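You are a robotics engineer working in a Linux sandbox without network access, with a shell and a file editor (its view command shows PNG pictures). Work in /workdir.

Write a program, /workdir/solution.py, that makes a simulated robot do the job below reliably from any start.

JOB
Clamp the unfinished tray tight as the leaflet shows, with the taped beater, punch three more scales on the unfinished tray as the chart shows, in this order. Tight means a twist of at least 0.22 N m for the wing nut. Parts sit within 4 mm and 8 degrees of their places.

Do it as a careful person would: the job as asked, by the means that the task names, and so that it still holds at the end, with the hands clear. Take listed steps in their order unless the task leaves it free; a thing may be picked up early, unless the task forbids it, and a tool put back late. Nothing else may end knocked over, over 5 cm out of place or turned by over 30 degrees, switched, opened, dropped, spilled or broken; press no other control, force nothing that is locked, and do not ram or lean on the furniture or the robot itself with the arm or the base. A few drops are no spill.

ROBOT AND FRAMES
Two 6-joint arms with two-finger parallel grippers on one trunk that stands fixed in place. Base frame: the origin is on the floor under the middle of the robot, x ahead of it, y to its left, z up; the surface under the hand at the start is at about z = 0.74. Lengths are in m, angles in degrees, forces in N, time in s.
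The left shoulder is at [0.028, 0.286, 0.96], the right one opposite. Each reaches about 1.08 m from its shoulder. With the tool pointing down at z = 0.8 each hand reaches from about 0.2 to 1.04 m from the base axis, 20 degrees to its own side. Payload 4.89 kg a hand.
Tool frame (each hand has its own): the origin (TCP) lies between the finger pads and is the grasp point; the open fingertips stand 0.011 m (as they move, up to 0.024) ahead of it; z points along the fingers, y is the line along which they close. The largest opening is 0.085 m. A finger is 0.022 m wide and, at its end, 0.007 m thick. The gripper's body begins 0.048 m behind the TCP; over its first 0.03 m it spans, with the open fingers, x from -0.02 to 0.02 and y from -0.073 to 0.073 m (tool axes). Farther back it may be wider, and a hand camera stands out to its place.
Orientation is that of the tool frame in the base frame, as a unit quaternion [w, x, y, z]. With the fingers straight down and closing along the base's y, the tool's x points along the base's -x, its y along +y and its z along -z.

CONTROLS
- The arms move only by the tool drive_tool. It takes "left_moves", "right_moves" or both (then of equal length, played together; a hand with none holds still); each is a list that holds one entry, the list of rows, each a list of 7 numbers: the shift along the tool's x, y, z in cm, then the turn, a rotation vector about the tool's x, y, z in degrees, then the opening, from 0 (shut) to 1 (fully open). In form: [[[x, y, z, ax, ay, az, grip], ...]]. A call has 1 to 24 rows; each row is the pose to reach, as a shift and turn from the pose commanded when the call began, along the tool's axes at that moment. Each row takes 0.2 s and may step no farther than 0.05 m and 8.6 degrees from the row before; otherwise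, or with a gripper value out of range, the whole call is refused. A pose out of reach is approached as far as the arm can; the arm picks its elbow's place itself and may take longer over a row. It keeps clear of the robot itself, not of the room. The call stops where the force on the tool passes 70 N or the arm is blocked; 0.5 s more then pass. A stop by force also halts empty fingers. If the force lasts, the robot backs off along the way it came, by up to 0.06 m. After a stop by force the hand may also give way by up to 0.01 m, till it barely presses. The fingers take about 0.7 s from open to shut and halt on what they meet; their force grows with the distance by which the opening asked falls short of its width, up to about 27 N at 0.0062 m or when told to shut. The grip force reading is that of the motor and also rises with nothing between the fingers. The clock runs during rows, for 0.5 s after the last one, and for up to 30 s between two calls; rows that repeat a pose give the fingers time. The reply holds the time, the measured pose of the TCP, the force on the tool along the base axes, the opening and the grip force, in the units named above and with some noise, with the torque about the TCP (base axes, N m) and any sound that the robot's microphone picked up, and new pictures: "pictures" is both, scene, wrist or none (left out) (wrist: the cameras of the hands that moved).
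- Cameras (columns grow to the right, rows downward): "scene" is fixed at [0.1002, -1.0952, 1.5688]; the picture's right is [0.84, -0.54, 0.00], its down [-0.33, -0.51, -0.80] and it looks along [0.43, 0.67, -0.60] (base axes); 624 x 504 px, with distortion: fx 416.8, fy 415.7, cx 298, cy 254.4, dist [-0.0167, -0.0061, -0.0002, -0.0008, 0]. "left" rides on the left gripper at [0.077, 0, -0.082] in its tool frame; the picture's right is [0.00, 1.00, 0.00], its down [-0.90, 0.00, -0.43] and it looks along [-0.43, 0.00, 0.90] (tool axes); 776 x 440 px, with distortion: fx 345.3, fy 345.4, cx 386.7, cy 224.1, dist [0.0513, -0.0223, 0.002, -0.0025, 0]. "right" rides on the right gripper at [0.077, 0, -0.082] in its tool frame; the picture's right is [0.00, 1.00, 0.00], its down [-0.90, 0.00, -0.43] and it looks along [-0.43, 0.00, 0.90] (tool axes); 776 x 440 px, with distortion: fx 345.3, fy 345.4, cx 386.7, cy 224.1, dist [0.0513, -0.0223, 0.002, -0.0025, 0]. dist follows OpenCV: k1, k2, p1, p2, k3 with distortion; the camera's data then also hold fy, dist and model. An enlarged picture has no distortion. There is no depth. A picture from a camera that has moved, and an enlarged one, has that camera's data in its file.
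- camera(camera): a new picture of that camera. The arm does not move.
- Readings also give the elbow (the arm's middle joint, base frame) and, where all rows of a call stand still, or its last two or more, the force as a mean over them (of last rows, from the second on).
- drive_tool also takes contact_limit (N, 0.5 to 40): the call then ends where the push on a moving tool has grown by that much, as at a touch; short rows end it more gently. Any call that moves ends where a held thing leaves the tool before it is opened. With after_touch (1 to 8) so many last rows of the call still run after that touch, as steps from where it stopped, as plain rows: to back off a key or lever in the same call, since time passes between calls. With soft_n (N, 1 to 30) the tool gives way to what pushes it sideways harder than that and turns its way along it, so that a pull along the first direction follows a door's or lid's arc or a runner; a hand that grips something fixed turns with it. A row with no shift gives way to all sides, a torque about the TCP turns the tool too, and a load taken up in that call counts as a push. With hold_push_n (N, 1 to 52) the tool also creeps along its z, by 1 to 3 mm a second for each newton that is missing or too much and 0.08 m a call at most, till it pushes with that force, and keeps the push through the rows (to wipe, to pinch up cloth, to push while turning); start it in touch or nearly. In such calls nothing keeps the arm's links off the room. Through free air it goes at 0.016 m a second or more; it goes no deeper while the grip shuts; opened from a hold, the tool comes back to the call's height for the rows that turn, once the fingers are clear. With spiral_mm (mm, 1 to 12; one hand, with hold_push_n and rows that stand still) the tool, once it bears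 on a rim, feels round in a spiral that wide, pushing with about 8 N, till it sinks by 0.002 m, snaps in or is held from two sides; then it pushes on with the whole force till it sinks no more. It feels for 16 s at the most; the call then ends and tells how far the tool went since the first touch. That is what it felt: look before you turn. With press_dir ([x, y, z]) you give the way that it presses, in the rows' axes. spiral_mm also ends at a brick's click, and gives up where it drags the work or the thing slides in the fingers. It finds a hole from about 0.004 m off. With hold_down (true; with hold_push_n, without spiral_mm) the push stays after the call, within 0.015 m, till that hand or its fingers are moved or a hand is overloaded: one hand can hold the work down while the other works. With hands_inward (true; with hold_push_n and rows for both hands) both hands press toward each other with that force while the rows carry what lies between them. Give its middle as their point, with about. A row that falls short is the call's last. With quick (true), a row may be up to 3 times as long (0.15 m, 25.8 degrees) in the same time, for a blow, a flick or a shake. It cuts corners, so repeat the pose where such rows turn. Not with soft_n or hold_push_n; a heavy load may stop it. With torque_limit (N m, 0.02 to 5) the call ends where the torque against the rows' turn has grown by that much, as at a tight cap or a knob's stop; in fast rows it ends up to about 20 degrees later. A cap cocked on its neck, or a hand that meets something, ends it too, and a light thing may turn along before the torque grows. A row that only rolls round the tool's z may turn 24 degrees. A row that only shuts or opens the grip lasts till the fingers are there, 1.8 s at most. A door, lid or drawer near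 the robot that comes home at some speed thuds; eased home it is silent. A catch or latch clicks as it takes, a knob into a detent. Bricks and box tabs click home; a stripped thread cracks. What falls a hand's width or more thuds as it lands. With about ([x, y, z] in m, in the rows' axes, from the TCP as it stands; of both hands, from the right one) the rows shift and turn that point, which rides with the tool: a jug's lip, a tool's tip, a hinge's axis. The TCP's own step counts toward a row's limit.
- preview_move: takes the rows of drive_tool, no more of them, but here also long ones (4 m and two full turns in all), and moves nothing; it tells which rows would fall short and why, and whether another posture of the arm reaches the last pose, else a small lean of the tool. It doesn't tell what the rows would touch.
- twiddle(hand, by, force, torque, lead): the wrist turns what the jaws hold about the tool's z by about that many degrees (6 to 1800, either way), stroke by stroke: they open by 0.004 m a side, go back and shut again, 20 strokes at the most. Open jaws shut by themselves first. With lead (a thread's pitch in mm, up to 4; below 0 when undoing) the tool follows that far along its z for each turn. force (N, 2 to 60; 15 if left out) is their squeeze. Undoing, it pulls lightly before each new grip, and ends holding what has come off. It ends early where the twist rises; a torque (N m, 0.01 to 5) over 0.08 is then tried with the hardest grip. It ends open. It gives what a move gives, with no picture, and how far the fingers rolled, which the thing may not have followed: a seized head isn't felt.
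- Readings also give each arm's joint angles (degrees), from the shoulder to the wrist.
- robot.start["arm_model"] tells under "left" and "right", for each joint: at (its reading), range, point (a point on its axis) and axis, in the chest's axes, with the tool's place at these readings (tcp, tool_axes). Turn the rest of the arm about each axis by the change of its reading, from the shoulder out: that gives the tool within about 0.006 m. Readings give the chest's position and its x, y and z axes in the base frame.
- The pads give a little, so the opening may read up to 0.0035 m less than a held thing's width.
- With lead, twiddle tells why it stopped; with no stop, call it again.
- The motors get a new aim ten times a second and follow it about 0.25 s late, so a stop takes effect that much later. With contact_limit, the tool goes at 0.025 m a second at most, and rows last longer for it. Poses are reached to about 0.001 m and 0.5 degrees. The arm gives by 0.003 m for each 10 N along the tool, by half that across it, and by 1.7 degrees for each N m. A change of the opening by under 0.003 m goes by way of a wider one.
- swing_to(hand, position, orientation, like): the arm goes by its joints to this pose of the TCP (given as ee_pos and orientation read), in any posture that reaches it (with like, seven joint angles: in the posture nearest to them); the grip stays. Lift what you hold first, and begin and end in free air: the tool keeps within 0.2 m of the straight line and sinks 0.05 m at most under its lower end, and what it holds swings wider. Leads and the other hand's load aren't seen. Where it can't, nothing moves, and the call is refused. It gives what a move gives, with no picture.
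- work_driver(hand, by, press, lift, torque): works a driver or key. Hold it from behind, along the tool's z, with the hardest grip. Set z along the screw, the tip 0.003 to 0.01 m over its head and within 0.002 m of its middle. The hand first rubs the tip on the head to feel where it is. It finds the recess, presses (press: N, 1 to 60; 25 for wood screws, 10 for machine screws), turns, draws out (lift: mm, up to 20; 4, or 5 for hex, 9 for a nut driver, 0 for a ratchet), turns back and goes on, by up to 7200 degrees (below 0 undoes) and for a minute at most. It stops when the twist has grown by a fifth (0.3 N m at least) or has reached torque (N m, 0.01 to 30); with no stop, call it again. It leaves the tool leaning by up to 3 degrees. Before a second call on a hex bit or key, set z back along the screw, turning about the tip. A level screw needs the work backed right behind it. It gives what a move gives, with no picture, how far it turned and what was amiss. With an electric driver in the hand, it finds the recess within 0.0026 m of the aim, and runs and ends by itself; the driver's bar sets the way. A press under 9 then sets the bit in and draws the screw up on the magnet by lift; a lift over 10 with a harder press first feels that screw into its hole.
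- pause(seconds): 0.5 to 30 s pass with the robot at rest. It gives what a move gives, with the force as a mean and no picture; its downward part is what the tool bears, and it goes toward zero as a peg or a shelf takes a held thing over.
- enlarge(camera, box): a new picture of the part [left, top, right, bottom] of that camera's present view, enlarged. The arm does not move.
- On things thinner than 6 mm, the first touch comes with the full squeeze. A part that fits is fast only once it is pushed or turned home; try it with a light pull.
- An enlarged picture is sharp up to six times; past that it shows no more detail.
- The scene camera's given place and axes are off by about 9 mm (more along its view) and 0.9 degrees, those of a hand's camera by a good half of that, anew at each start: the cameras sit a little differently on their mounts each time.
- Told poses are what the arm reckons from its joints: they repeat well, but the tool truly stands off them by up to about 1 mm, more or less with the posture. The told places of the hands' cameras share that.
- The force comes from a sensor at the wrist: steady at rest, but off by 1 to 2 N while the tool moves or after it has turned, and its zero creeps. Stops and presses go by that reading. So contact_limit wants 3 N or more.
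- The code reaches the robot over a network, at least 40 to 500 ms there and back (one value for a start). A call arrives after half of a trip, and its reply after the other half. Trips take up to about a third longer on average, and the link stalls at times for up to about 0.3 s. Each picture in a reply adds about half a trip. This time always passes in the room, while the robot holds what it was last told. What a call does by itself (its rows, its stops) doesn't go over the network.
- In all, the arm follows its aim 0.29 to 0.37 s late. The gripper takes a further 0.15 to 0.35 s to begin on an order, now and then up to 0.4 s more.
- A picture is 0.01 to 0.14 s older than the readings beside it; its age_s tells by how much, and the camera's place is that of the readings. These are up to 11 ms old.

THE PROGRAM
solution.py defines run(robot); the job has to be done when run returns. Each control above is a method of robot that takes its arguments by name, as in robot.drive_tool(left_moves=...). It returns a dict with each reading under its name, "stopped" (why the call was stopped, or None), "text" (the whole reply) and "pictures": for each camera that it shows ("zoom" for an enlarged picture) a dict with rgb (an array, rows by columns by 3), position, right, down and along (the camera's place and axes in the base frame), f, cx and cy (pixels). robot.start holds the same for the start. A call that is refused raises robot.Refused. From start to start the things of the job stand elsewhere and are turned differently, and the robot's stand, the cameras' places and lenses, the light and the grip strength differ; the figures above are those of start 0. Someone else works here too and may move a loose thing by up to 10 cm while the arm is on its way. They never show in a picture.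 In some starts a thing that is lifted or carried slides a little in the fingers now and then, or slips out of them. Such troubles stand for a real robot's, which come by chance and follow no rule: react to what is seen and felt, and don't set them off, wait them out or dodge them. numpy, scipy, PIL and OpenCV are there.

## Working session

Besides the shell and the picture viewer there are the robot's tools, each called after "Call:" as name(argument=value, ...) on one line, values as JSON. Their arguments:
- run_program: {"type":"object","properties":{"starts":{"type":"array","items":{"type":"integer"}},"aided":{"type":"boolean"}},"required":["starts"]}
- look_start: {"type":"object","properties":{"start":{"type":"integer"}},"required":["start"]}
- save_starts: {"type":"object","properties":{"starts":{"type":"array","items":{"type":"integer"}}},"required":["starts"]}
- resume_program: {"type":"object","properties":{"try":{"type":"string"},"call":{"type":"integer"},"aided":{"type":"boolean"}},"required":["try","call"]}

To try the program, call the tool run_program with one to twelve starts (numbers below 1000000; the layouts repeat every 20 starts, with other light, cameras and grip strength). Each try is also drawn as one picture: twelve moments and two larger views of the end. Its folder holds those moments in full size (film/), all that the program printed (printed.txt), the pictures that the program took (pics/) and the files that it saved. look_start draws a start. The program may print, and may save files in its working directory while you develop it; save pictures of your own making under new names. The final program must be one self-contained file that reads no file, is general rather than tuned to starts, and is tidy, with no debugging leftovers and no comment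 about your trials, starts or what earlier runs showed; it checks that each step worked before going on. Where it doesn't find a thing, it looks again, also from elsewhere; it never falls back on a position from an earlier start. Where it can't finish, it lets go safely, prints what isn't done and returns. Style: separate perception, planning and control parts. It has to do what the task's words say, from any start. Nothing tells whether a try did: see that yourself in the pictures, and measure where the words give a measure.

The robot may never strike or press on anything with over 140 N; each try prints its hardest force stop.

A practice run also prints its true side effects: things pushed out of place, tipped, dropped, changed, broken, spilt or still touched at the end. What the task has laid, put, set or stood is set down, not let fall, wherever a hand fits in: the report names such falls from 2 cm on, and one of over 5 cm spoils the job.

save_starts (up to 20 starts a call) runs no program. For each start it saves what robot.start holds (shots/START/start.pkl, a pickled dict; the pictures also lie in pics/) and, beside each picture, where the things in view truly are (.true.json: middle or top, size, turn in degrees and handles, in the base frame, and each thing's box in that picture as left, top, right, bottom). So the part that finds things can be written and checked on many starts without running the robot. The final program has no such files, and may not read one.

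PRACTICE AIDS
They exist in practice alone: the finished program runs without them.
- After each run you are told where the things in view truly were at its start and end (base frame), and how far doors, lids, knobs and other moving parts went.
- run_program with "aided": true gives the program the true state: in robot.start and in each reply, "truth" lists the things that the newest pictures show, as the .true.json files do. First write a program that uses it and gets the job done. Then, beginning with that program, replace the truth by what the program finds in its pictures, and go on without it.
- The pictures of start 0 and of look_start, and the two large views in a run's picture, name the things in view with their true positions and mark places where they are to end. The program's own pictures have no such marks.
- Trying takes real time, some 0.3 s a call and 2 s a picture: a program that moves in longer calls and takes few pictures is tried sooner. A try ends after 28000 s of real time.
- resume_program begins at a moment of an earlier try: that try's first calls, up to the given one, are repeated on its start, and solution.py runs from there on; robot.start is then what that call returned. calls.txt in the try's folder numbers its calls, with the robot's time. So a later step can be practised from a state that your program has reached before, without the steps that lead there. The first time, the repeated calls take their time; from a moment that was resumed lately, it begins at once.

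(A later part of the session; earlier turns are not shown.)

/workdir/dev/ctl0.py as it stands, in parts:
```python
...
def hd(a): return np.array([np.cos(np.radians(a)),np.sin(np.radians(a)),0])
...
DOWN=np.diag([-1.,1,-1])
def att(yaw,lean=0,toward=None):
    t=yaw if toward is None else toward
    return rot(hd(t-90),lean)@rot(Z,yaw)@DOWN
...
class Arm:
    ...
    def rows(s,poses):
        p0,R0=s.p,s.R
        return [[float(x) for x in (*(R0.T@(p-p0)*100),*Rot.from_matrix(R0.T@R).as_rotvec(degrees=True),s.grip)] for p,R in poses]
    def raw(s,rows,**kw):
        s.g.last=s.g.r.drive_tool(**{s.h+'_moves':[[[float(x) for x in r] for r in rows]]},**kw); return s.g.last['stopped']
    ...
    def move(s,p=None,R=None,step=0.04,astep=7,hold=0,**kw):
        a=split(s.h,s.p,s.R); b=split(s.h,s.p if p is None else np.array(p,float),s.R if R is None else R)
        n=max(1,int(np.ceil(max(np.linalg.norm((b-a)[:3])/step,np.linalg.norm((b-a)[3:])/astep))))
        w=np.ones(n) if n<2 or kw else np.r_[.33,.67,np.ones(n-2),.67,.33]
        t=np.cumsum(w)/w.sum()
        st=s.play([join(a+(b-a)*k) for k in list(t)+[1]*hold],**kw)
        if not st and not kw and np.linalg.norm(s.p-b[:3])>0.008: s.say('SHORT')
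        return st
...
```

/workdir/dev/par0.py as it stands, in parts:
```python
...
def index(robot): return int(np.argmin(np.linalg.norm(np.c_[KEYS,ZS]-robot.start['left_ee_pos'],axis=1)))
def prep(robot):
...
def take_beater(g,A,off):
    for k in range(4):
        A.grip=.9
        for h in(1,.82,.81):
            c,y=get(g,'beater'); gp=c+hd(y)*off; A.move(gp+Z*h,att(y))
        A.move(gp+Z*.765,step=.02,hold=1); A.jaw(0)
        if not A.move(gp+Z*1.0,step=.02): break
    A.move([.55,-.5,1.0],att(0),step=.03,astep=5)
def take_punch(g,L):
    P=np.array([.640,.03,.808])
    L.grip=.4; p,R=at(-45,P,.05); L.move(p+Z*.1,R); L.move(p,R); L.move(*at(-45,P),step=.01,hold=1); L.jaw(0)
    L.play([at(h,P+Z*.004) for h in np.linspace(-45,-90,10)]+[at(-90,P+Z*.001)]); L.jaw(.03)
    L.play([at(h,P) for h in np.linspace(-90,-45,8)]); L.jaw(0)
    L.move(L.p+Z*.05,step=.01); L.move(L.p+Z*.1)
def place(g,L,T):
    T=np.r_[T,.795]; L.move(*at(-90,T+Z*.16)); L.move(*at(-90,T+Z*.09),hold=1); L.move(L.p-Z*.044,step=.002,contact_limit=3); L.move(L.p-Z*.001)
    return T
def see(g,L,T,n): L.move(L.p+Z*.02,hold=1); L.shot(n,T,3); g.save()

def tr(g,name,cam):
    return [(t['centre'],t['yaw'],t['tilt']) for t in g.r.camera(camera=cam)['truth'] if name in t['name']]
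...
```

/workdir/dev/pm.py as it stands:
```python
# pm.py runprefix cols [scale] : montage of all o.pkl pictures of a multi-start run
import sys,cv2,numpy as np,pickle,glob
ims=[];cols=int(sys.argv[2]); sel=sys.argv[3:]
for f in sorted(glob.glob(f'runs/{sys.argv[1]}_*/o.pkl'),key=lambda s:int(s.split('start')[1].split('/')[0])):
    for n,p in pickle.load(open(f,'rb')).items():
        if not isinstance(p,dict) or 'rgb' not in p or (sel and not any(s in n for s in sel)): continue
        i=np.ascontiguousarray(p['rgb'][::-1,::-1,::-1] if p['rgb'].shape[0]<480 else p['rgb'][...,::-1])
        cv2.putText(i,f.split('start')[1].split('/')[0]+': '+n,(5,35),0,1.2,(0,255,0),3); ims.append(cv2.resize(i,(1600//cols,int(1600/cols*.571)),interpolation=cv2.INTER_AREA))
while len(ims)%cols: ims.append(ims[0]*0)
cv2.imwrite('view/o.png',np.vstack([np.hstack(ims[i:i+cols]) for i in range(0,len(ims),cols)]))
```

Call:
run_program(starts=[28,48,68,88,108,128,148,168,188,208,228,248], aided=true)

```text
start 28: the program crashed; ended at 59 s after 30 calls; force stops 0; side effects: none; picture: runs/033_start28/film.png
truly, at the start (base frame, m): ring pad middle [0.694, -0.155, 0.747], turned -172.0 degrees; unfinished tray middle [0.729, -0.612, 0.761], turned -92.0 degrees; clamp strap middle [0.304, -0.046, 0.746], turned -41.0 degrees; clamp strap middle [0.349, -0.402, 0.746], turned -36.0 degrees; wing nut middle [0.294, 0.052, 0.753], turned 45.0 degrees; wing nut middle [0.454, -0.404, 0.753], turned 147.0 degrees; taped beater middle [0.524, 0.15, 0.755], turned -8.0 degrees; orange punch middle [0.639, 0.03, 0.796], turned 0.0 degrees; clamping leaflet middle [0.914, -0.184, 0.873], turned -90.0 degrees
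truly, at the end (base frame, m): ring pad middle [0.455, -0.131, 0.777], turned -174.0 degrees; unfinished tray middle [0.732, -0.612, 0.761], turned -94.0 degrees; clamp strap middle [0.304, -0.046, 0.746], turned -41.0 degrees; clamp strap middle [0.349, -0.402, 0.746], turned -36.0 degrees; wing nut middle [0.294, 0.052, 0.753], turned 45.0 degrees; wing nut middle [0.454, -0.404, 0.753], turned 147.0 degrees; taped beater middle [0.524, 0.15, 0.755], turned -8.0 degrees; orange punch middle [0.639, 0.03, 0.796], turned 0.0 degrees
STOP 42.8 [ 0.589  -0.5608  0.9752] stopped in row 1 (right hand): the held thing left the tool; the comma
Traceback (most recent call last):
  File "solution.py", line 148, in run
    i=index(robot); g,L,A,B=prep(robot)
                            ~~~~^^^^^^^
  File "solution.py", line 117, in prep
    A.move(np.r_[(A.p+B-c)[:2],.8195],R,step=.005); A.jaw(.03); A.move(A.p-R[:,2]*.06);A.move(A.p+Z*.15); A.move([.5,-.1,1.05],DOWN)
    ~~~~~~^^^^^^^^^^^^^^^^^^^^^^^^^^^^^^^^^^^^^^^^
  File "solution.py", line 56, in move
    st=s.play([join(a+(b-a)*k) for k in list(t)+[1]*hold],**kw)
  File "solution.py", line 48, in play
    if s.raw(s.rows(poses[i:i+22]),**kw):
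       ~~~~~^^^^^^^^^^^^^^^^^^^^^^^^^^^^
  File "solution.py", line 45, in raw
    s.g.last=s.g.r.drive_tool(**{s.h+'_moves':[[[float(x) for x in r] for r in rows]]},**kw); return s.g.last['stopped']
             ~~~~~~~~~~~~~~~~^^^^^^^^^^^^^^^^^^^^^^^^^^^^^^^^^^^^^^^^^^^^^^^^^^^^^^^^^^^^^^^
Refused: row 1 steps farther than a row can; nothing moved

start 48: the program ran to its end; ended at 141 s after 67 calls; force stops 0; side effects: bench punch is still touched; the machine was left at fault (fault bench tray); picture: runs/033_start48/film.png
truly, at the start (base frame, m): ring pad middle [0.694, -0.155, 0.747], turned -172.0 degrees; unfinished tray middle [0.729, -0.612, 0.761], turned -92.0 degrees; clamp strap middle [0.304, -0.046, 0.746], turned -41.0 degrees; clamp strap middle [0.349, -0.402, 0.746], turned -36.0 degrees; wing nut middle [0.294, 0.052, 0.753], turned 45.0 degrees; wing nut middle [0.454, -0.404, 0.753], turned 147.0 degrees; taped beater middle [0.524, 0.15, 0.755], turned -8.0 degrees; orange punch middle [0.639, 0.03, 0.796], turned 0.0 degrees; clamping leaflet middle [0.914, -0.184, 0.873], turned -90.0 degrees
truly, at the end (base frame, m): unfinished tray middle [0.476, -0.146, 0.809], turned -111.0 degrees; clamp strap middle [0.304, -0.046, 0.746], turned -41.0 degrees; clamp strap middle [0.349, -0.402, 0.746], turned -36.0 degrees; wing nut middle [0.294, 0.052, 0.753], turned 45.0 degrees; wing nut middle [0.454, -0.404, 0.753], turned 147.0 degrees; taped beater middle [0.425, -0.252, 0.839], turned 4.0 degrees; orange punch middle [0.47, -0.168, 0.865], turned -90.0 degrees; clamping leaflet middle [0.914, -0.184, 0.873], turned -90.0 degrees
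STOP 53.1 [ 0.339  -0.0326  0.8473] stopped in row 10 (right hand): the held thing left the tool; the comm
0.035 0 0 0 [([0.45, -0.176, 0.941], 0.0, 0)] [([0.47, -0.168, 0.846], -90.0, 1)] [-0.8  0.5  2.7]
[([0.47, -0.168, 0.846], -90.0, 2)]

start 68: the program ran to its end; ended at 117 s after 67 calls; force stops 0; side effects: bench punch is still touched; the machine was left at fault (fault bench tray); picture: runs/033_start68/film.png
truly, at the start (base frame, m): ring pad middle [0.694, -0.155, 0.747], turned -172.0 degrees; unfinished tray middle [0.729, -0.612, 0.761], turned -92.0 degrees; clamp strap middle [0.304, -0.046, 0.746], turned -41.0 degrees; clamp strap middle [0.349, -0.402, 0.746], turned -36.0 degrees; wing nut middle [0.294, 0.052, 0.753], turned 45.0 degrees; wing nut middle [0.454, -0.404, 0.753], turned 147.0 degrees; taped beater middle [0.524, 0.15, 0.755], turned -8.0 degrees; orange punch middle [0.639, 0.03, 0.796], turned 0.0 degrees
truly, at the end (base frame, m): unfinished tray middle [0.455, -0.13, 0.805], turned -113.0 degrees; clamp strap middle [0.304, -0.046, 0.746], turned -41.0 degrees; clamp strap middle [0.349, -0.402, 0.746], turned -36.0 degrees; wing nut middle [0.294, 0.052, 0.753], turned 45.0 degrees; wing nut middle [0.454, -0.404, 0.753], turned 147.0 degrees; taped beater middle [0.451, -0.283, 0.847], turned -3.0 degrees; orange punch middle [0.47, -0.168, 0.862], turned -90.0 degrees; clamping leaflet middle [0.914, -0.184, 0.873], turned -90.0 degrees
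0.05 0 0 0 [([0.45, -0.175, 0.956], 0.0, 0)] [([0.47, -0.168, 0.843], -90.0, 3)] [ 0.  -1.   2.7]
[([0.47, -0.168, 0.843], -90.0, 3)]

start 88: the program ran to its end; ended at 130 s after 76 calls; force stops 0; side effects: bench punch is still touched; the machine was left at fault (fault bench tray); picture: runs/033_start88/film.png
truly, at the start (base frame, m): ring pad middle [0.694, -0.155, 0.747], turned -172.0 degrees; unfinished tray middle [0.729, -0.612, 0.761], turned -92.0 degrees; clamp strap middle [0.304, -0.046, 0.746], turned -41.0 degrees; clamp strap middle [0.349, -0.402, 0.746], turned -36.0 degrees; wing nut middle [0.294, 0.052, 0.753], turned 45.0 degrees; wing nut middle [0.454, -0.404, 0.753], turned 147.0 degrees; taped beater middle [0.524, 0.15, 0.755], turned -8.0 degrees; orange punch middle [0.639, 0.03, 0.796], turned 0.0 degrees; clamping leaflet middle [0.914, -0.184, 0.873], turned -90.0 degrees
truly, at the end (base frame, m): unfinished tray middle [0.456, -0.13, 0.805], turned -115.0 degrees; clamp strap middle [0.304, -0.046, 0.746], turned -41.0 degrees; clamp strap middle [0.349, -0.402, 0.746], turned -36.0 degrees; wing nut middle [0.294, 0.052, 0.753], turned 45.0 degrees; wing nut middle [0.454, -0.404, 0.753], turned 147.0 degrees; taped beater middle [0.449, -0.248, 0.841], turned 0.0 degrees; orange punch middle [0.47, -0.168, 0.862], turned -90.0 degrees; clamping leaflet middle [0.914, -0.184, 0.873], turned -90.0 degrees
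STOP 68.6 [0.5445 0.1469 0.9306] stopped in row 12 (right hand): the held thing left the tool; the comm
0.065 0 0 0 [([0.45, -0.177, 0.972], 0.0, 176)] [([0.47, -0.168, 0.843], -90.0, 1)] [0.7 0.4 3. ]
[([0.47, -0.168, 0.843], -90.0, 2)]

start 108: the program ran to its end; ended at 120 s after 67 calls; force stops 0; side effects: bench punch is still touched; the machine was left at fault (fault bench tray); picture: runs/033_start108/film.png
truly, at the start (base frame, m): ring pad middle [0.694, -0.155, 0.747], turned -172.0 degrees; unfinished tray middle [0.729, -0.612, 0.761], turned -92.0 degrees; clamp strap middle [0.304, -0.046, 0.746], turned -41.0 degrees; clamp strap middle [0.349, -0.402, 0.746], turned -36.0 degrees; wing nut middle [0.294, 0.052, 0.753], turned 45.0 degrees; wing nut middle [0.454, -0.404, 0.753], turned 147.0 degrees; taped beater middle [0.524, 0.15, 0.755], turned -8.0 degrees; orange punch middle [0.639, 0.03, 0.796], turned 0.0 degrees; clamping leaflet middle [0.914, -0.184, 0.873], turned -90.0 degrees
truly, at the end (base frame, m): unfinished tray middle [0.456, -0.131, 0.805], turned -113.0 degrees; clamp strap middle [0.304, -0.046, 0.746], turned -41.0 degrees; clamp strap middle [0.349, -0.402, 0.746], turned -36.0 degrees; wing nut middle [0.454, -0.404, 0.753], turned 147.0 degrees; taped beater middle [0.448, -0.259, 0.841], turned -10.0 degrees; orange punch middle [0.471, -0.169, 0.862], turned -90.0 degrees; clamping leaflet middle [0.914, -0.184, 0.873], turned -90.0 degrees
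0.09 0 0 0 [([0.451, -0.176, 0.996], 0.0, 5)] [([0.471, -0.169, 0.843], -90.0, 4)] [-0.1  0.2  3.3]
[([0.471, -0.169, 0.843], -90.0, 5)]

start 128: the program ran to its end; ended at 133 s after 68 calls; force stops 0; side effects: bench punch is still touched; the machine was left at fault (fault bench tray); picture: runs/033_start128/film.png
truly, at the start (base frame, m): ring pad middle [0.694, -0.155, 0.747], turned -172.0 degrees; unfinished tray middle [0.729, -0.612, 0.761], turned -92.0 degrees; clamp strap middle [0.304, -0.046, 0.746], turned -41.0 degrees; clamp strap middle [0.349, -0.402, 0.746], turned -36.0 degrees; wing nut middle [0.294, 0.052, 0.753], turned 45.0 degrees; wing nut middle [0.454, -0.404, 0.753], turned 147.0 degrees; taped beater middle [0.524, 0.15, 0.755], turned -8.0 degrees; orange punch middle [0.639, 0.03, 0.796], turned 0.0 degrees
truly, at the end (base frame, m): unfinished tray middle [0.456, -0.132, 0.805], turned -113.0 degrees; clamp strap middle [0.304, -0.046, 0.746], turned -41.0 degrees; clamp strap middle [0.349, -0.402, 0.746], turned -36.0 degrees; wing nut middle [0.294, 0.052, 0.753], turned 45.0 degrees; wing nut middle [0.454, -0.404, 0.753], turned 147.0 degrees; taped beater middle [0.448, -0.276, 0.841], turned -2.0 degrees; orange punch middle [0.47, -0.168, 0.863], turned -90.0 degrees; clamping leaflet middle [0.914, -0.184, 0.873], turned -90.0 degrees
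0.25 0 0 0 [([0.45, -0.176, 1.156], 0.0, 0)] [([0.47, -0.168, 0.843], -89.0, 4)] [ 0.  -0.3  3.2]
[([0.47, -0.168, 0.843], -90.0, 7)]

start 148: the program ran to its end; ended at 140 s after 68 calls; force stops 0; side effects: bench punch is still touched; the machine was left at fault (fault bench tray); picture: runs/033_start148/film.png
truly, at the start (base frame, m): ring pad middle [0.694, -0.155, 0.747], turned -172.0 degrees; unfinished tray middle [0.729, -0.612, 0.761], turned -92.0 degrees; clamp strap middle [0.304, -0.046, 0.746], turned -41.0 degrees; clamp strap middle [0.349, -0.402, 0.746], turned -36.0 degrees; wing nut middle [0.294, 0.052, 0.753], turned 45.0 degrees; wing nut middle [0.454, -0.404, 0.753], turned 147.0 degrees; taped beater middle [0.524, 0.15, 0.755], turned -8.0 degrees; orange punch middle [0.639, 0.03, 0.796], turned 0.0 degrees
truly, at the end (base frame, m): unfinished tray middle [0.456, -0.13, 0.805], turned -112.0 degrees; clamp strap middle [0.304, -0.046, 0.746], turned -41.0 degrees; clamp strap middle [0.349, -0.402, 0.746], turned -36.0 degrees; wing nut middle [0.294, 0.052, 0.753], turned 45.0 degrees; wing nut middle [0.454, -0.404, 0.753], turned 147.0 degrees; taped beater middle [0.447, -0.245, 0.841], turned -5.0 degrees; orange punch middle [0.47, -0.168, 0.863], turned -90.0 degrees; clamping leaflet middle [0.914, -0.184, 0.873], turned -90.0 degrees
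0.02 0 1 0 [([0.45, -0.177, 0.926], 0.0, 0)] [([0.47, -0.168, 0.843], -90.0, 4)] [0.8 0.4 2.9]
[([0.47, -0.168, 0.843], -90.0, 4)]

start 168: the program ran to its end; ended at 115 s after 68 calls; force stops 0; side effects: bench punch is still touched; the machine was left at fault (fault bench tray); picture: runs/033_start168/film.png
truly, at the start (base frame, m): ring pad middle [0.694, -0.155, 0.747], turned -172.0 degrees; unfinished tray middle [0.729, -0.612, 0.761], turned -92.0 degrees; clamp strap middle [0.304, -0.046, 0.746], turned -41.0 degrees; clamp strap middle [0.349, -0.402, 0.746], turned -36.0 degrees; wing nut middle [0.294, 0.052, 0.753], turned 45.0 degrees; wing nut middle [0.454, -0.404, 0.753], turned 147.0 degrees; taped beater middle [0.524, 0.15, 0.755], turned -8.0 degrees; orange punch middle [0.639, 0.03, 0.796], turned 0.0 degrees; clamping leaflet middle [0.914, -0.184, 0.873], turned -90.0 degrees
truly, at the end (base frame, m): unfinished tray middle [0.457, -0.13, 0.805], turned -113.0 degrees; clamp strap middle [0.304, -0.046, 0.746], turned -41.0 degrees; clamp strap middle [0.349, -0.402, 0.746], turned -36.0 degrees; wing nut middle [0.294, 0.052, 0.753], turned 45.0 degrees; wing nut middle [0.454, -0.404, 0.753], turned 147.0 degrees; taped beater middle [0.438, -0.272, 0.841], turned -12.0 degrees; orange punch middle [0.471, -0.168, 0.865], turned -89.0 degrees; clamping leaflet middle [0.914, -0.184, 0.873], turned -90.0 degrees
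0.035 0 1 0 [([0.45, -0.176, 0.941], 0.0, 0)] [([0.471, -0.168, 0.843], -90.0, 3)] [ 0.  -0.4  3. ]
[([0.471, -0.168, 0.845], -89.0, 7)]

start 188: the program ran to its end; ended at 115 s after 68 calls; force stops 0; side effects: bench punch is still touched; the machine was left at fault (fault bench tray); picture: runs/033_start188/film.png
truly, at the start (base frame, m): ring pad middle [0.694, -0.155, 0.747], turned -172.0 degrees; unfinished tray middle [0.729, -0.612, 0.761], turned -92.0 degrees; clamp strap middle [0.304, -0.046, 0.746], turned -41.0 degrees; clamp strap middle [0.349, -0.402, 0.746], turned -36.0 degrees; wing nut middle [0.294, 0.052, 0.753], turned 45.0 degrees; wing nut middle [0.454, -0.404, 0.753], turned 147.0 degrees; taped beater middle [0.524, 0.15, 0.755], turned -8.0 degrees; orange punch middle [0.639, 0.03, 0.796], turned 0.0 degrees; clamping leaflet middle [0.914, -0.184, 0.873], turned -90.0 degrees
truly, at the end (base frame, m): unfinished tray middle [0.457, -0.13, 0.805], turned -114.0 degrees; clamp strap middle [0.304, -0.046, 0.746], turned -41.0 degrees; clamp strap middle [0.349, -0.402, 0.746], turned -36.0 degrees; wing nut middle [0.294, 0.052, 0.753], turned 45.0 degrees; wing nut middle [0.454, -0.404, 0.753], turned 147.0 degrees; taped beater middle [0.452, -0.253, 0.841], turned -8.0 degrees; orange punch middle [0.47, -0.169, 0.865], turned -90.0 degrees; clamping leaflet middle [0.914, -0.184, 0.873], turned -90.0 degrees
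0.055 0 1 0 [([0.451, -0.176, 0.961], 0.0, 3)] [([0.47, -0.169, 0.843], -90.0, 1)] [0.  0.  2.4]
[([0.47, -0.169, 0.845], -90.0, 4)]

start 208: the program ran to its end; ended at 113 s after 68 calls; force stops 0; side effects: bench punch is still touched; picture: runs/033_start208/film.png
truly, at the start (base frame, m): ring pad middle [0.694, -0.155, 0.747], turned -172.0 degrees; unfinished tray middle [0.729, -0.612, 0.761], turned -92.0 degrees; clamp strap middle [0.304, -0.046, 0.746], turned -41.0 degrees; clamp strap middle [0.349, -0.402, 0.746], turned -36.0 degrees; wing nut middle [0.294, 0.052, 0.753], turned 45.0 degrees; wing nut middle [0.454, -0.404, 0.753], turned 147.0 degrees; taped beater middle [0.524, 0.15, 0.755], turned -8.0 degrees; orange punch middle [0.639, 0.03, 0.796], turned 0.0 degrees; clamping leaflet middle [0.914, -0.184, 0.873], turned -90.0 degrees
truly, at the end (base frame, m): unfinished tray middle [0.455, -0.13, 0.805], turned -112.0 degrees; clamp strap middle [0.304, -0.046, 0.746], turned -41.0 degrees; clamp strap middle [0.349, -0.402, 0.746], turned -36.0 degrees; wing nut middle [0.294, 0.052, 0.753], turned 45.0 degrees; wing nut middle [0.454, -0.404, 0.753], turned 147.0 degrees; taped beater middle [0.442, -0.254, 0.841], turned -5.0 degrees; orange punch middle [0.47, -0.17, 0.864], turned -89.0 degrees; clamping leaflet middle [0.914, -0.184, 0.873], turned -90.0 degrees
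0.035 0 0 1 [([0.449, -0.176, 0.941], 0.0, 0)] [([0.47, -0.17, 0.845], -89.0, 2)] [ 0.1  0.1 -0.8]
[([0.47, -0.17, 0.844], -89.0, 2)]

start 228: the program ran to its end; ended at 135 s after 69 calls; force stops 0; side effects: bench punch is still touched; picture: runs/033_start228/film.png
truly, at the start (base frame, m): ring pad middle [0.694, -0.155, 0.747], turned -172.0 degrees; unfinished tray middle [0.729, -0.612, 0.761], turned -92.0 degrees; clamp strap middle [0.304, -0.046, 0.746], turned -41.0 degrees; clamp strap middle [0.349, -0.402, 0.746], turned -36.0 degrees; wing nut middle [0.294, 0.052, 0.753], turned 45.0 degrees; wing nut middle [0.454, -0.404, 0.753], turned 147.0 degrees; taped beater middle [0.524, 0.15, 0.755], turned -8.0 degrees; orange punch middle [0.639, 0.03, 0.796], turned 0.0 degrees; clamping leaflet middle [0.914, -0.184, 0.873], turned -90.0 degrees
truly, at the end (base frame, m): unfinished tray middle [0.457, -0.13, 0.805], turned -113.0 degrees; clamp strap middle [0.349, -0.402, 0.746], turned -36.0 degrees; wing nut middle [0.454, -0.404, 0.753], turned 147.0 degrees; taped beater middle [0.442, -0.264, 0.841], turned -9.0 degrees; orange punch middle [0.47, -0.168, 0.864], turned -90.0 degrees; clamping leaflet middle [0.914, -0.184, 0.873], turned -90.0 degrees
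0.035 0 1 1 [([0.449, -0.177, 0.941], 0.0, 0)] [([0.47, -0.169, 0.844], -90.0, 3)] [-0.8 -0.2 -0.3]
[([0.47, -0.168, 0.843], -90.0, 8)]

start 248: the program ran to its end; ended at 133 s after 67 calls; force stops 0; side effects: bench punch is still touched; the machine was left at fault (fault bench tray); picture: runs/033_start248/film.png
truly, at the start (base frame, m): ring pad middle [0.694, -0.155, 0.747], turned -172.0 degrees; unfinished tray middle [0.729, -0.612, 0.761], turned -92.0 degrees; clamp strap middle [0.304, -0.046, 0.746], turned -41.0 degrees; clamp strap middle [0.349, -0.402, 0.746], turned -36.0 degrees; wing nut middle [0.294, 0.052, 0.753], turned 45.0 degrees; wing nut middle [0.454, -0.404, 0.753], turned 147.0 degrees; taped beater middle [0.524, 0.15, 0.755], turned -8.0 degrees; orange punch middle [0.639, 0.03, 0.796], turned 0.0 degrees
truly, at the end (base frame, m): unfinished tray middle [0.456, -0.13, 0.805], turned -113.0 degrees; clamp strap middle [0.304, -0.046, 0.746], turned -41.0 degrees; clamp strap middle [0.349, -0.402, 0.746], turned -36.0 degrees; wing nut middle [0.294, 0.052, 0.753], turned 45.0 degrees; wing nut middle [0.454, -0.404, 0.753], turned 147.0 degrees; taped beater middle [0.339, -0.18, 0.835], turned -20.0 degrees; orange punch middle [0.469, -0.168, 0.862], turned -90.0 degrees; clamping leaflet middle [0.914, -0.184, 0.873], turned -90.0 degrees
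0.16 0.08 0 0 [([0.37, -0.175, 1.067], 0.0, 0)] [([0.47, -0.168, 0.843], -90.0, 2)] [-0.2  0.6  3.1]
[([0.469, -0.168, 0.843], -90.0, 3)]
```

```bash
cd /workdir; python dev/pm.py $(ls runs | tail -1 | cut -c1-3) 4
```

```text
(no output)
```

View /workdir/view/o.png

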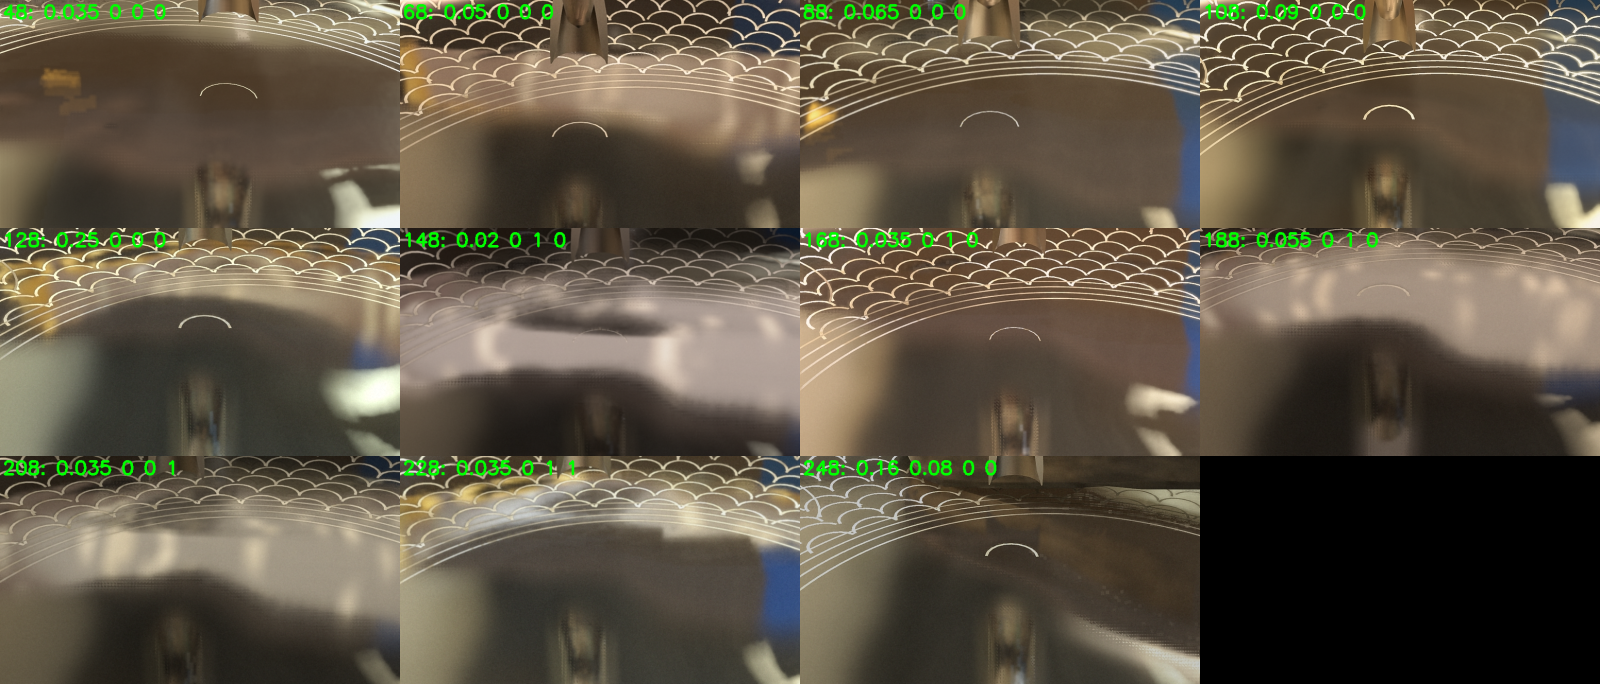

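```bash
cd /workdir
for i in 026 027; do sed -n '/^def run/,$p' runs/${i}_start8/solution.py; done; cut -c1-170 runs/027_start8/printed.txt | head -20
```

```text
def run(robot):
    g,L,A,B=setup(robot); level(A)
    def place(az,r,grip):
        T=B+hd(az)*r+Z*.795
        L.move(*at(az,T+Z*.09),hold=1); L.move(L.p-Z*.04,step=.002,contact_limit=3); L.move(L.p-Z*.001)
        if grip: L.jaw(L.w+grip)
        L.say('hold'); return T
    def see(T,n): L.jaw(0); L.move(L.p+Z*.016,hold=1); L.shot(n,T,4)
    R=att(50,90,140); A.move([.4,-.4,1.05],att(50)); A.move([.3,-.33,1.05],R)
    for i,(H,dl,grip) in enumerate(((.1,.015,0),(.115,.033,0),(.115,.033,.001))):
        T=place(-130.5,.091,grip)
        p=T+hd(-130)*.138-R[:,2]*.01; p[2]=.925
        A.move(p+Z*.05,R); A.move(p); A.move(p-Z*.02,step=.002,contact_limit=3); A.say('touch'); g.truth('beater'); g.scene('s',T+Z*.1,3)
        A.move(A.p+Z*H,hold=1); q=A.p
        A.raw(A.rows([(q-Z*(H+dl),R)]*2+[(q,R)]),quick=True); A.say('hit'); g.truth('beater','punch'); A.move(q); see(T,f'stiff{i}')
    print([t for t in robot.camera(camera='left')['truth']])
    A.move([.4,-.4,1.05],att(50)); A.move([.62,-.55,1],att(90)); A.move([.62,-.55,.766],step=.02); A.jaw(.08); A.move([.62,-.55,1]); A.jaw(0)
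    R=att(50,15)
    T=place(-139,.091,0); p=T.copy(); p[2]=.93; A.move(p+Z*.1,R); A.move(p); A.move(p-Z*.05,step=.002,contact_limit=5); A.say('touch'); q=A.p+Z*.1
    A.move(q,hold=1); A.raw(A.rows([(q-Z*.125,R)]*2+[(q,R)]),quick=True); A.say('hit'); A.move(q); see(T,'finger')
    g.save()
def run(robot):
    g,L,A,B=setup(robot); level(A)
    def place(az,r):
        T=B+hd(az)*r+Z*.795
        L.move(*at(az,T+Z*.1),hold=1); L.move(L.p-Z*.044,step=.002,contact_limit=3); L.move(L.p-Z*.001)
        return T
    def see(T,n): L.move(L.p+Z*.02,hold=1); L.shot(n,T,3)
    A.move([.4,-.4,1.05],att(50))
    for i,(az,r,h) in enumerate(((-130.5,.091,60),(-132.3,.1144,60),(-130.4,.13,60),(-100,.04,90),(-5,.091,85),(-8.7,.1222,85))):
        R=att(h,90,h+90); A.move([.4,-.4,1.1],R)
        T=place(az,r)
        tr=robot.camera(camera='scene')['truth']+robot.camera(camera='left')['truth']
        b=[t for t in tr if 'beater' in t['name']][0]; pu=[t for t in tr if 'punch' in t['name']][0]
        p=A.p+np.r_[pu['centre'][:2],pu['foot_top_z'][1]+.0235]-(b['centre']+hd(b['yaw'])*.15)
        ps=[(p+Z*z,rot(hd(h-90),a)@R) for z,a in [(.25,40),(.115,17),(-.02,-6),(-.02,-6),(.1,10)]]
        for k in range(3):
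            A.move(*ps[0]); t=g.last['time_s']; A.raw(A.rows(ps[1:]),quick=True)
        print(round(g.last['time_s']-t,1),end=' '); A.say('hit'); g.truth('beater','punch'); see(T,f'm{i}')
    g.save()
  T taped beater [0.535, -0.437, 0.988] 140.0 4 [0.959, 1.017]
hover 740.8 [ 0.4015 -0.1914  0.8938] [ -41.3   36.5 -131.8] F [-1.7 -3.   1.2] T [-0.09  0.   -0.1 ] w 0.0122 27.7
  T unfinished tray [0.455, -0.131, 0.805] -89.0 0 [0.784, 0.826]
  T orange punch [0.396, -0.198, 0.875] -131.0 4 [0.826, 0.923]
2.4 hit 780.2 [ 0.3563 -0.3705  1.0148] [45.3 77.8 69.7] F [ 1.5  1.7 -4.5] T [0.06 0.11 0.17] w 0.0473 27.6
  T taped beater [0.351, -0.344, 1.018] 72.0 88 [0.965, 1.071]
  T orange punch [0.397, -0.198, 0.843] -130.0 4 [0.795, 0.891]
2.5 hit 806.0 [ 0.3384 -0.3833  1.0182] [44.9 77.6 70. ] F [ 1.3  1.6 -4.5] T [0.05 0.12 0.13] w 0.0469 27.1
  T taped beater [0.335, -0.355, 1.022] 72.0 88 [0.968, 1.076]
  T orange punch [0.379, -0.214, 0.846] -132.0 5 [0.798, 0.894]
2.6 hit 830.9 [ 0.3296 -0.3994  1.0267] [45.6 78.  69.9] F [ 1.6  1.3 -4.3] T [0.07 0.09 0.13] w 0.0469 27.6
  T taped beater [0.327, -0.378, 1.029] 70.0 89 [0.976, 1.083]
  T orange punch [0.372, -0.228, 0.854] -130.0 4 [0.806, 0.903]
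2.4 hit 859.6 [ 0.4871 -0.3338  1.0147] [  0.2  89.9 100. ] F [ 0.   1.7 -4.8] T [0.06 0.2  0.04] w 0.0469 27.3
  T taped beater [0.476, -0.322, 1.016] 99.0 88 [0.962, 1.071]
  T orange punch [0.448, -0.169, 0.843] -100.0 5 [0.795, 0.891]
2.7 hit 890.0 [ 0.5657 -0.2938  1.015 ] [ 8.1 89.5 95.3] F [ 0.8  0.9 -4.9] T [ 0.12  0.2  -0.06] w 0.0469 27.4
  T taped beater [0.557, -0.294, 1.014] 94.0 89 [0.96, 1.069]
  T orange punch [0.544, -0.138, 0.843] -5.0 5 [0.794, 0.891]
SHORT 904.2 [ 0.5813 -0.3035  1.1674] [  7.6  89.6 122.7] F [ 1.6  0.7 -4.2] T [ 0.08  0.06 -0.06] w 0.0469 27.6 right hand out of reach, approached as far as the arm can
```

```bash
cd /workdir; cat dev/ctl0.py dev/pun0.py dev/par0.py > solution.py; cat >> solution.py <<'EOF'
def run(robot):
    i=index(robot); g,L,A,B=prep(robot)
    take_beater(g,A,-.04); take_punch(g,L)
    V=[[(0,.07,1),(0,.07,3),(.025,.07,3),(0,.05,3)],[(.025,.085,1),(.025,.085,3),(.05,.085,3),(.01,.07,6)],[(0,.07,1),(.02,.07,1),(0,.055,1),(.02,.085,1)]][i%3]
    top=i%3==2; R=DOWN if top else att(0,90,90)
    A.move([.42,-.4,1.08],R,astep=6)
    for k,(x,ov,N) in enumerate(V):
        if top:
            A.move([.6,-.6,1.05]); A.move([.6,-.6,.87]); A.move([.6,-.6,.765],step=.02,hold=1); A.move([.6,-.6,1.05],step=.02)
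        T=place(g,L,[.505-.015*k,-.17]); A.move(T+[-.06,0,.22],R,step=.03,hold=1); o=[]
        for n in range(N):
            (c,y,t),=tr(g,'beater','right'); (q,_,tp),=tr(g,'punch','left'); o.append((y,t,tp))
            p=A.p+np.r_[q[:2],q[2]+.048+(.015 if top else .0235)]-(c+hd(y)*(.02+x))
            ps=[(p+Z*(h-ov),R) for h in(.295,.148,0,.147)]
            A.move(*ps[0],step=.03,hold=1); st=A.raw(A.rows(ps[1:]),quick=True)
            if st: print(st[:120])
            A.move(p+Z*.1,R)
        print((x,ov,N),o,tr(g,'beater','right'),tr(g,'punch','left'),g.last['right_grip_force']); see(g,L,T,f'{x} {ov} {N}')
EOF
```

```text
(no output)
```

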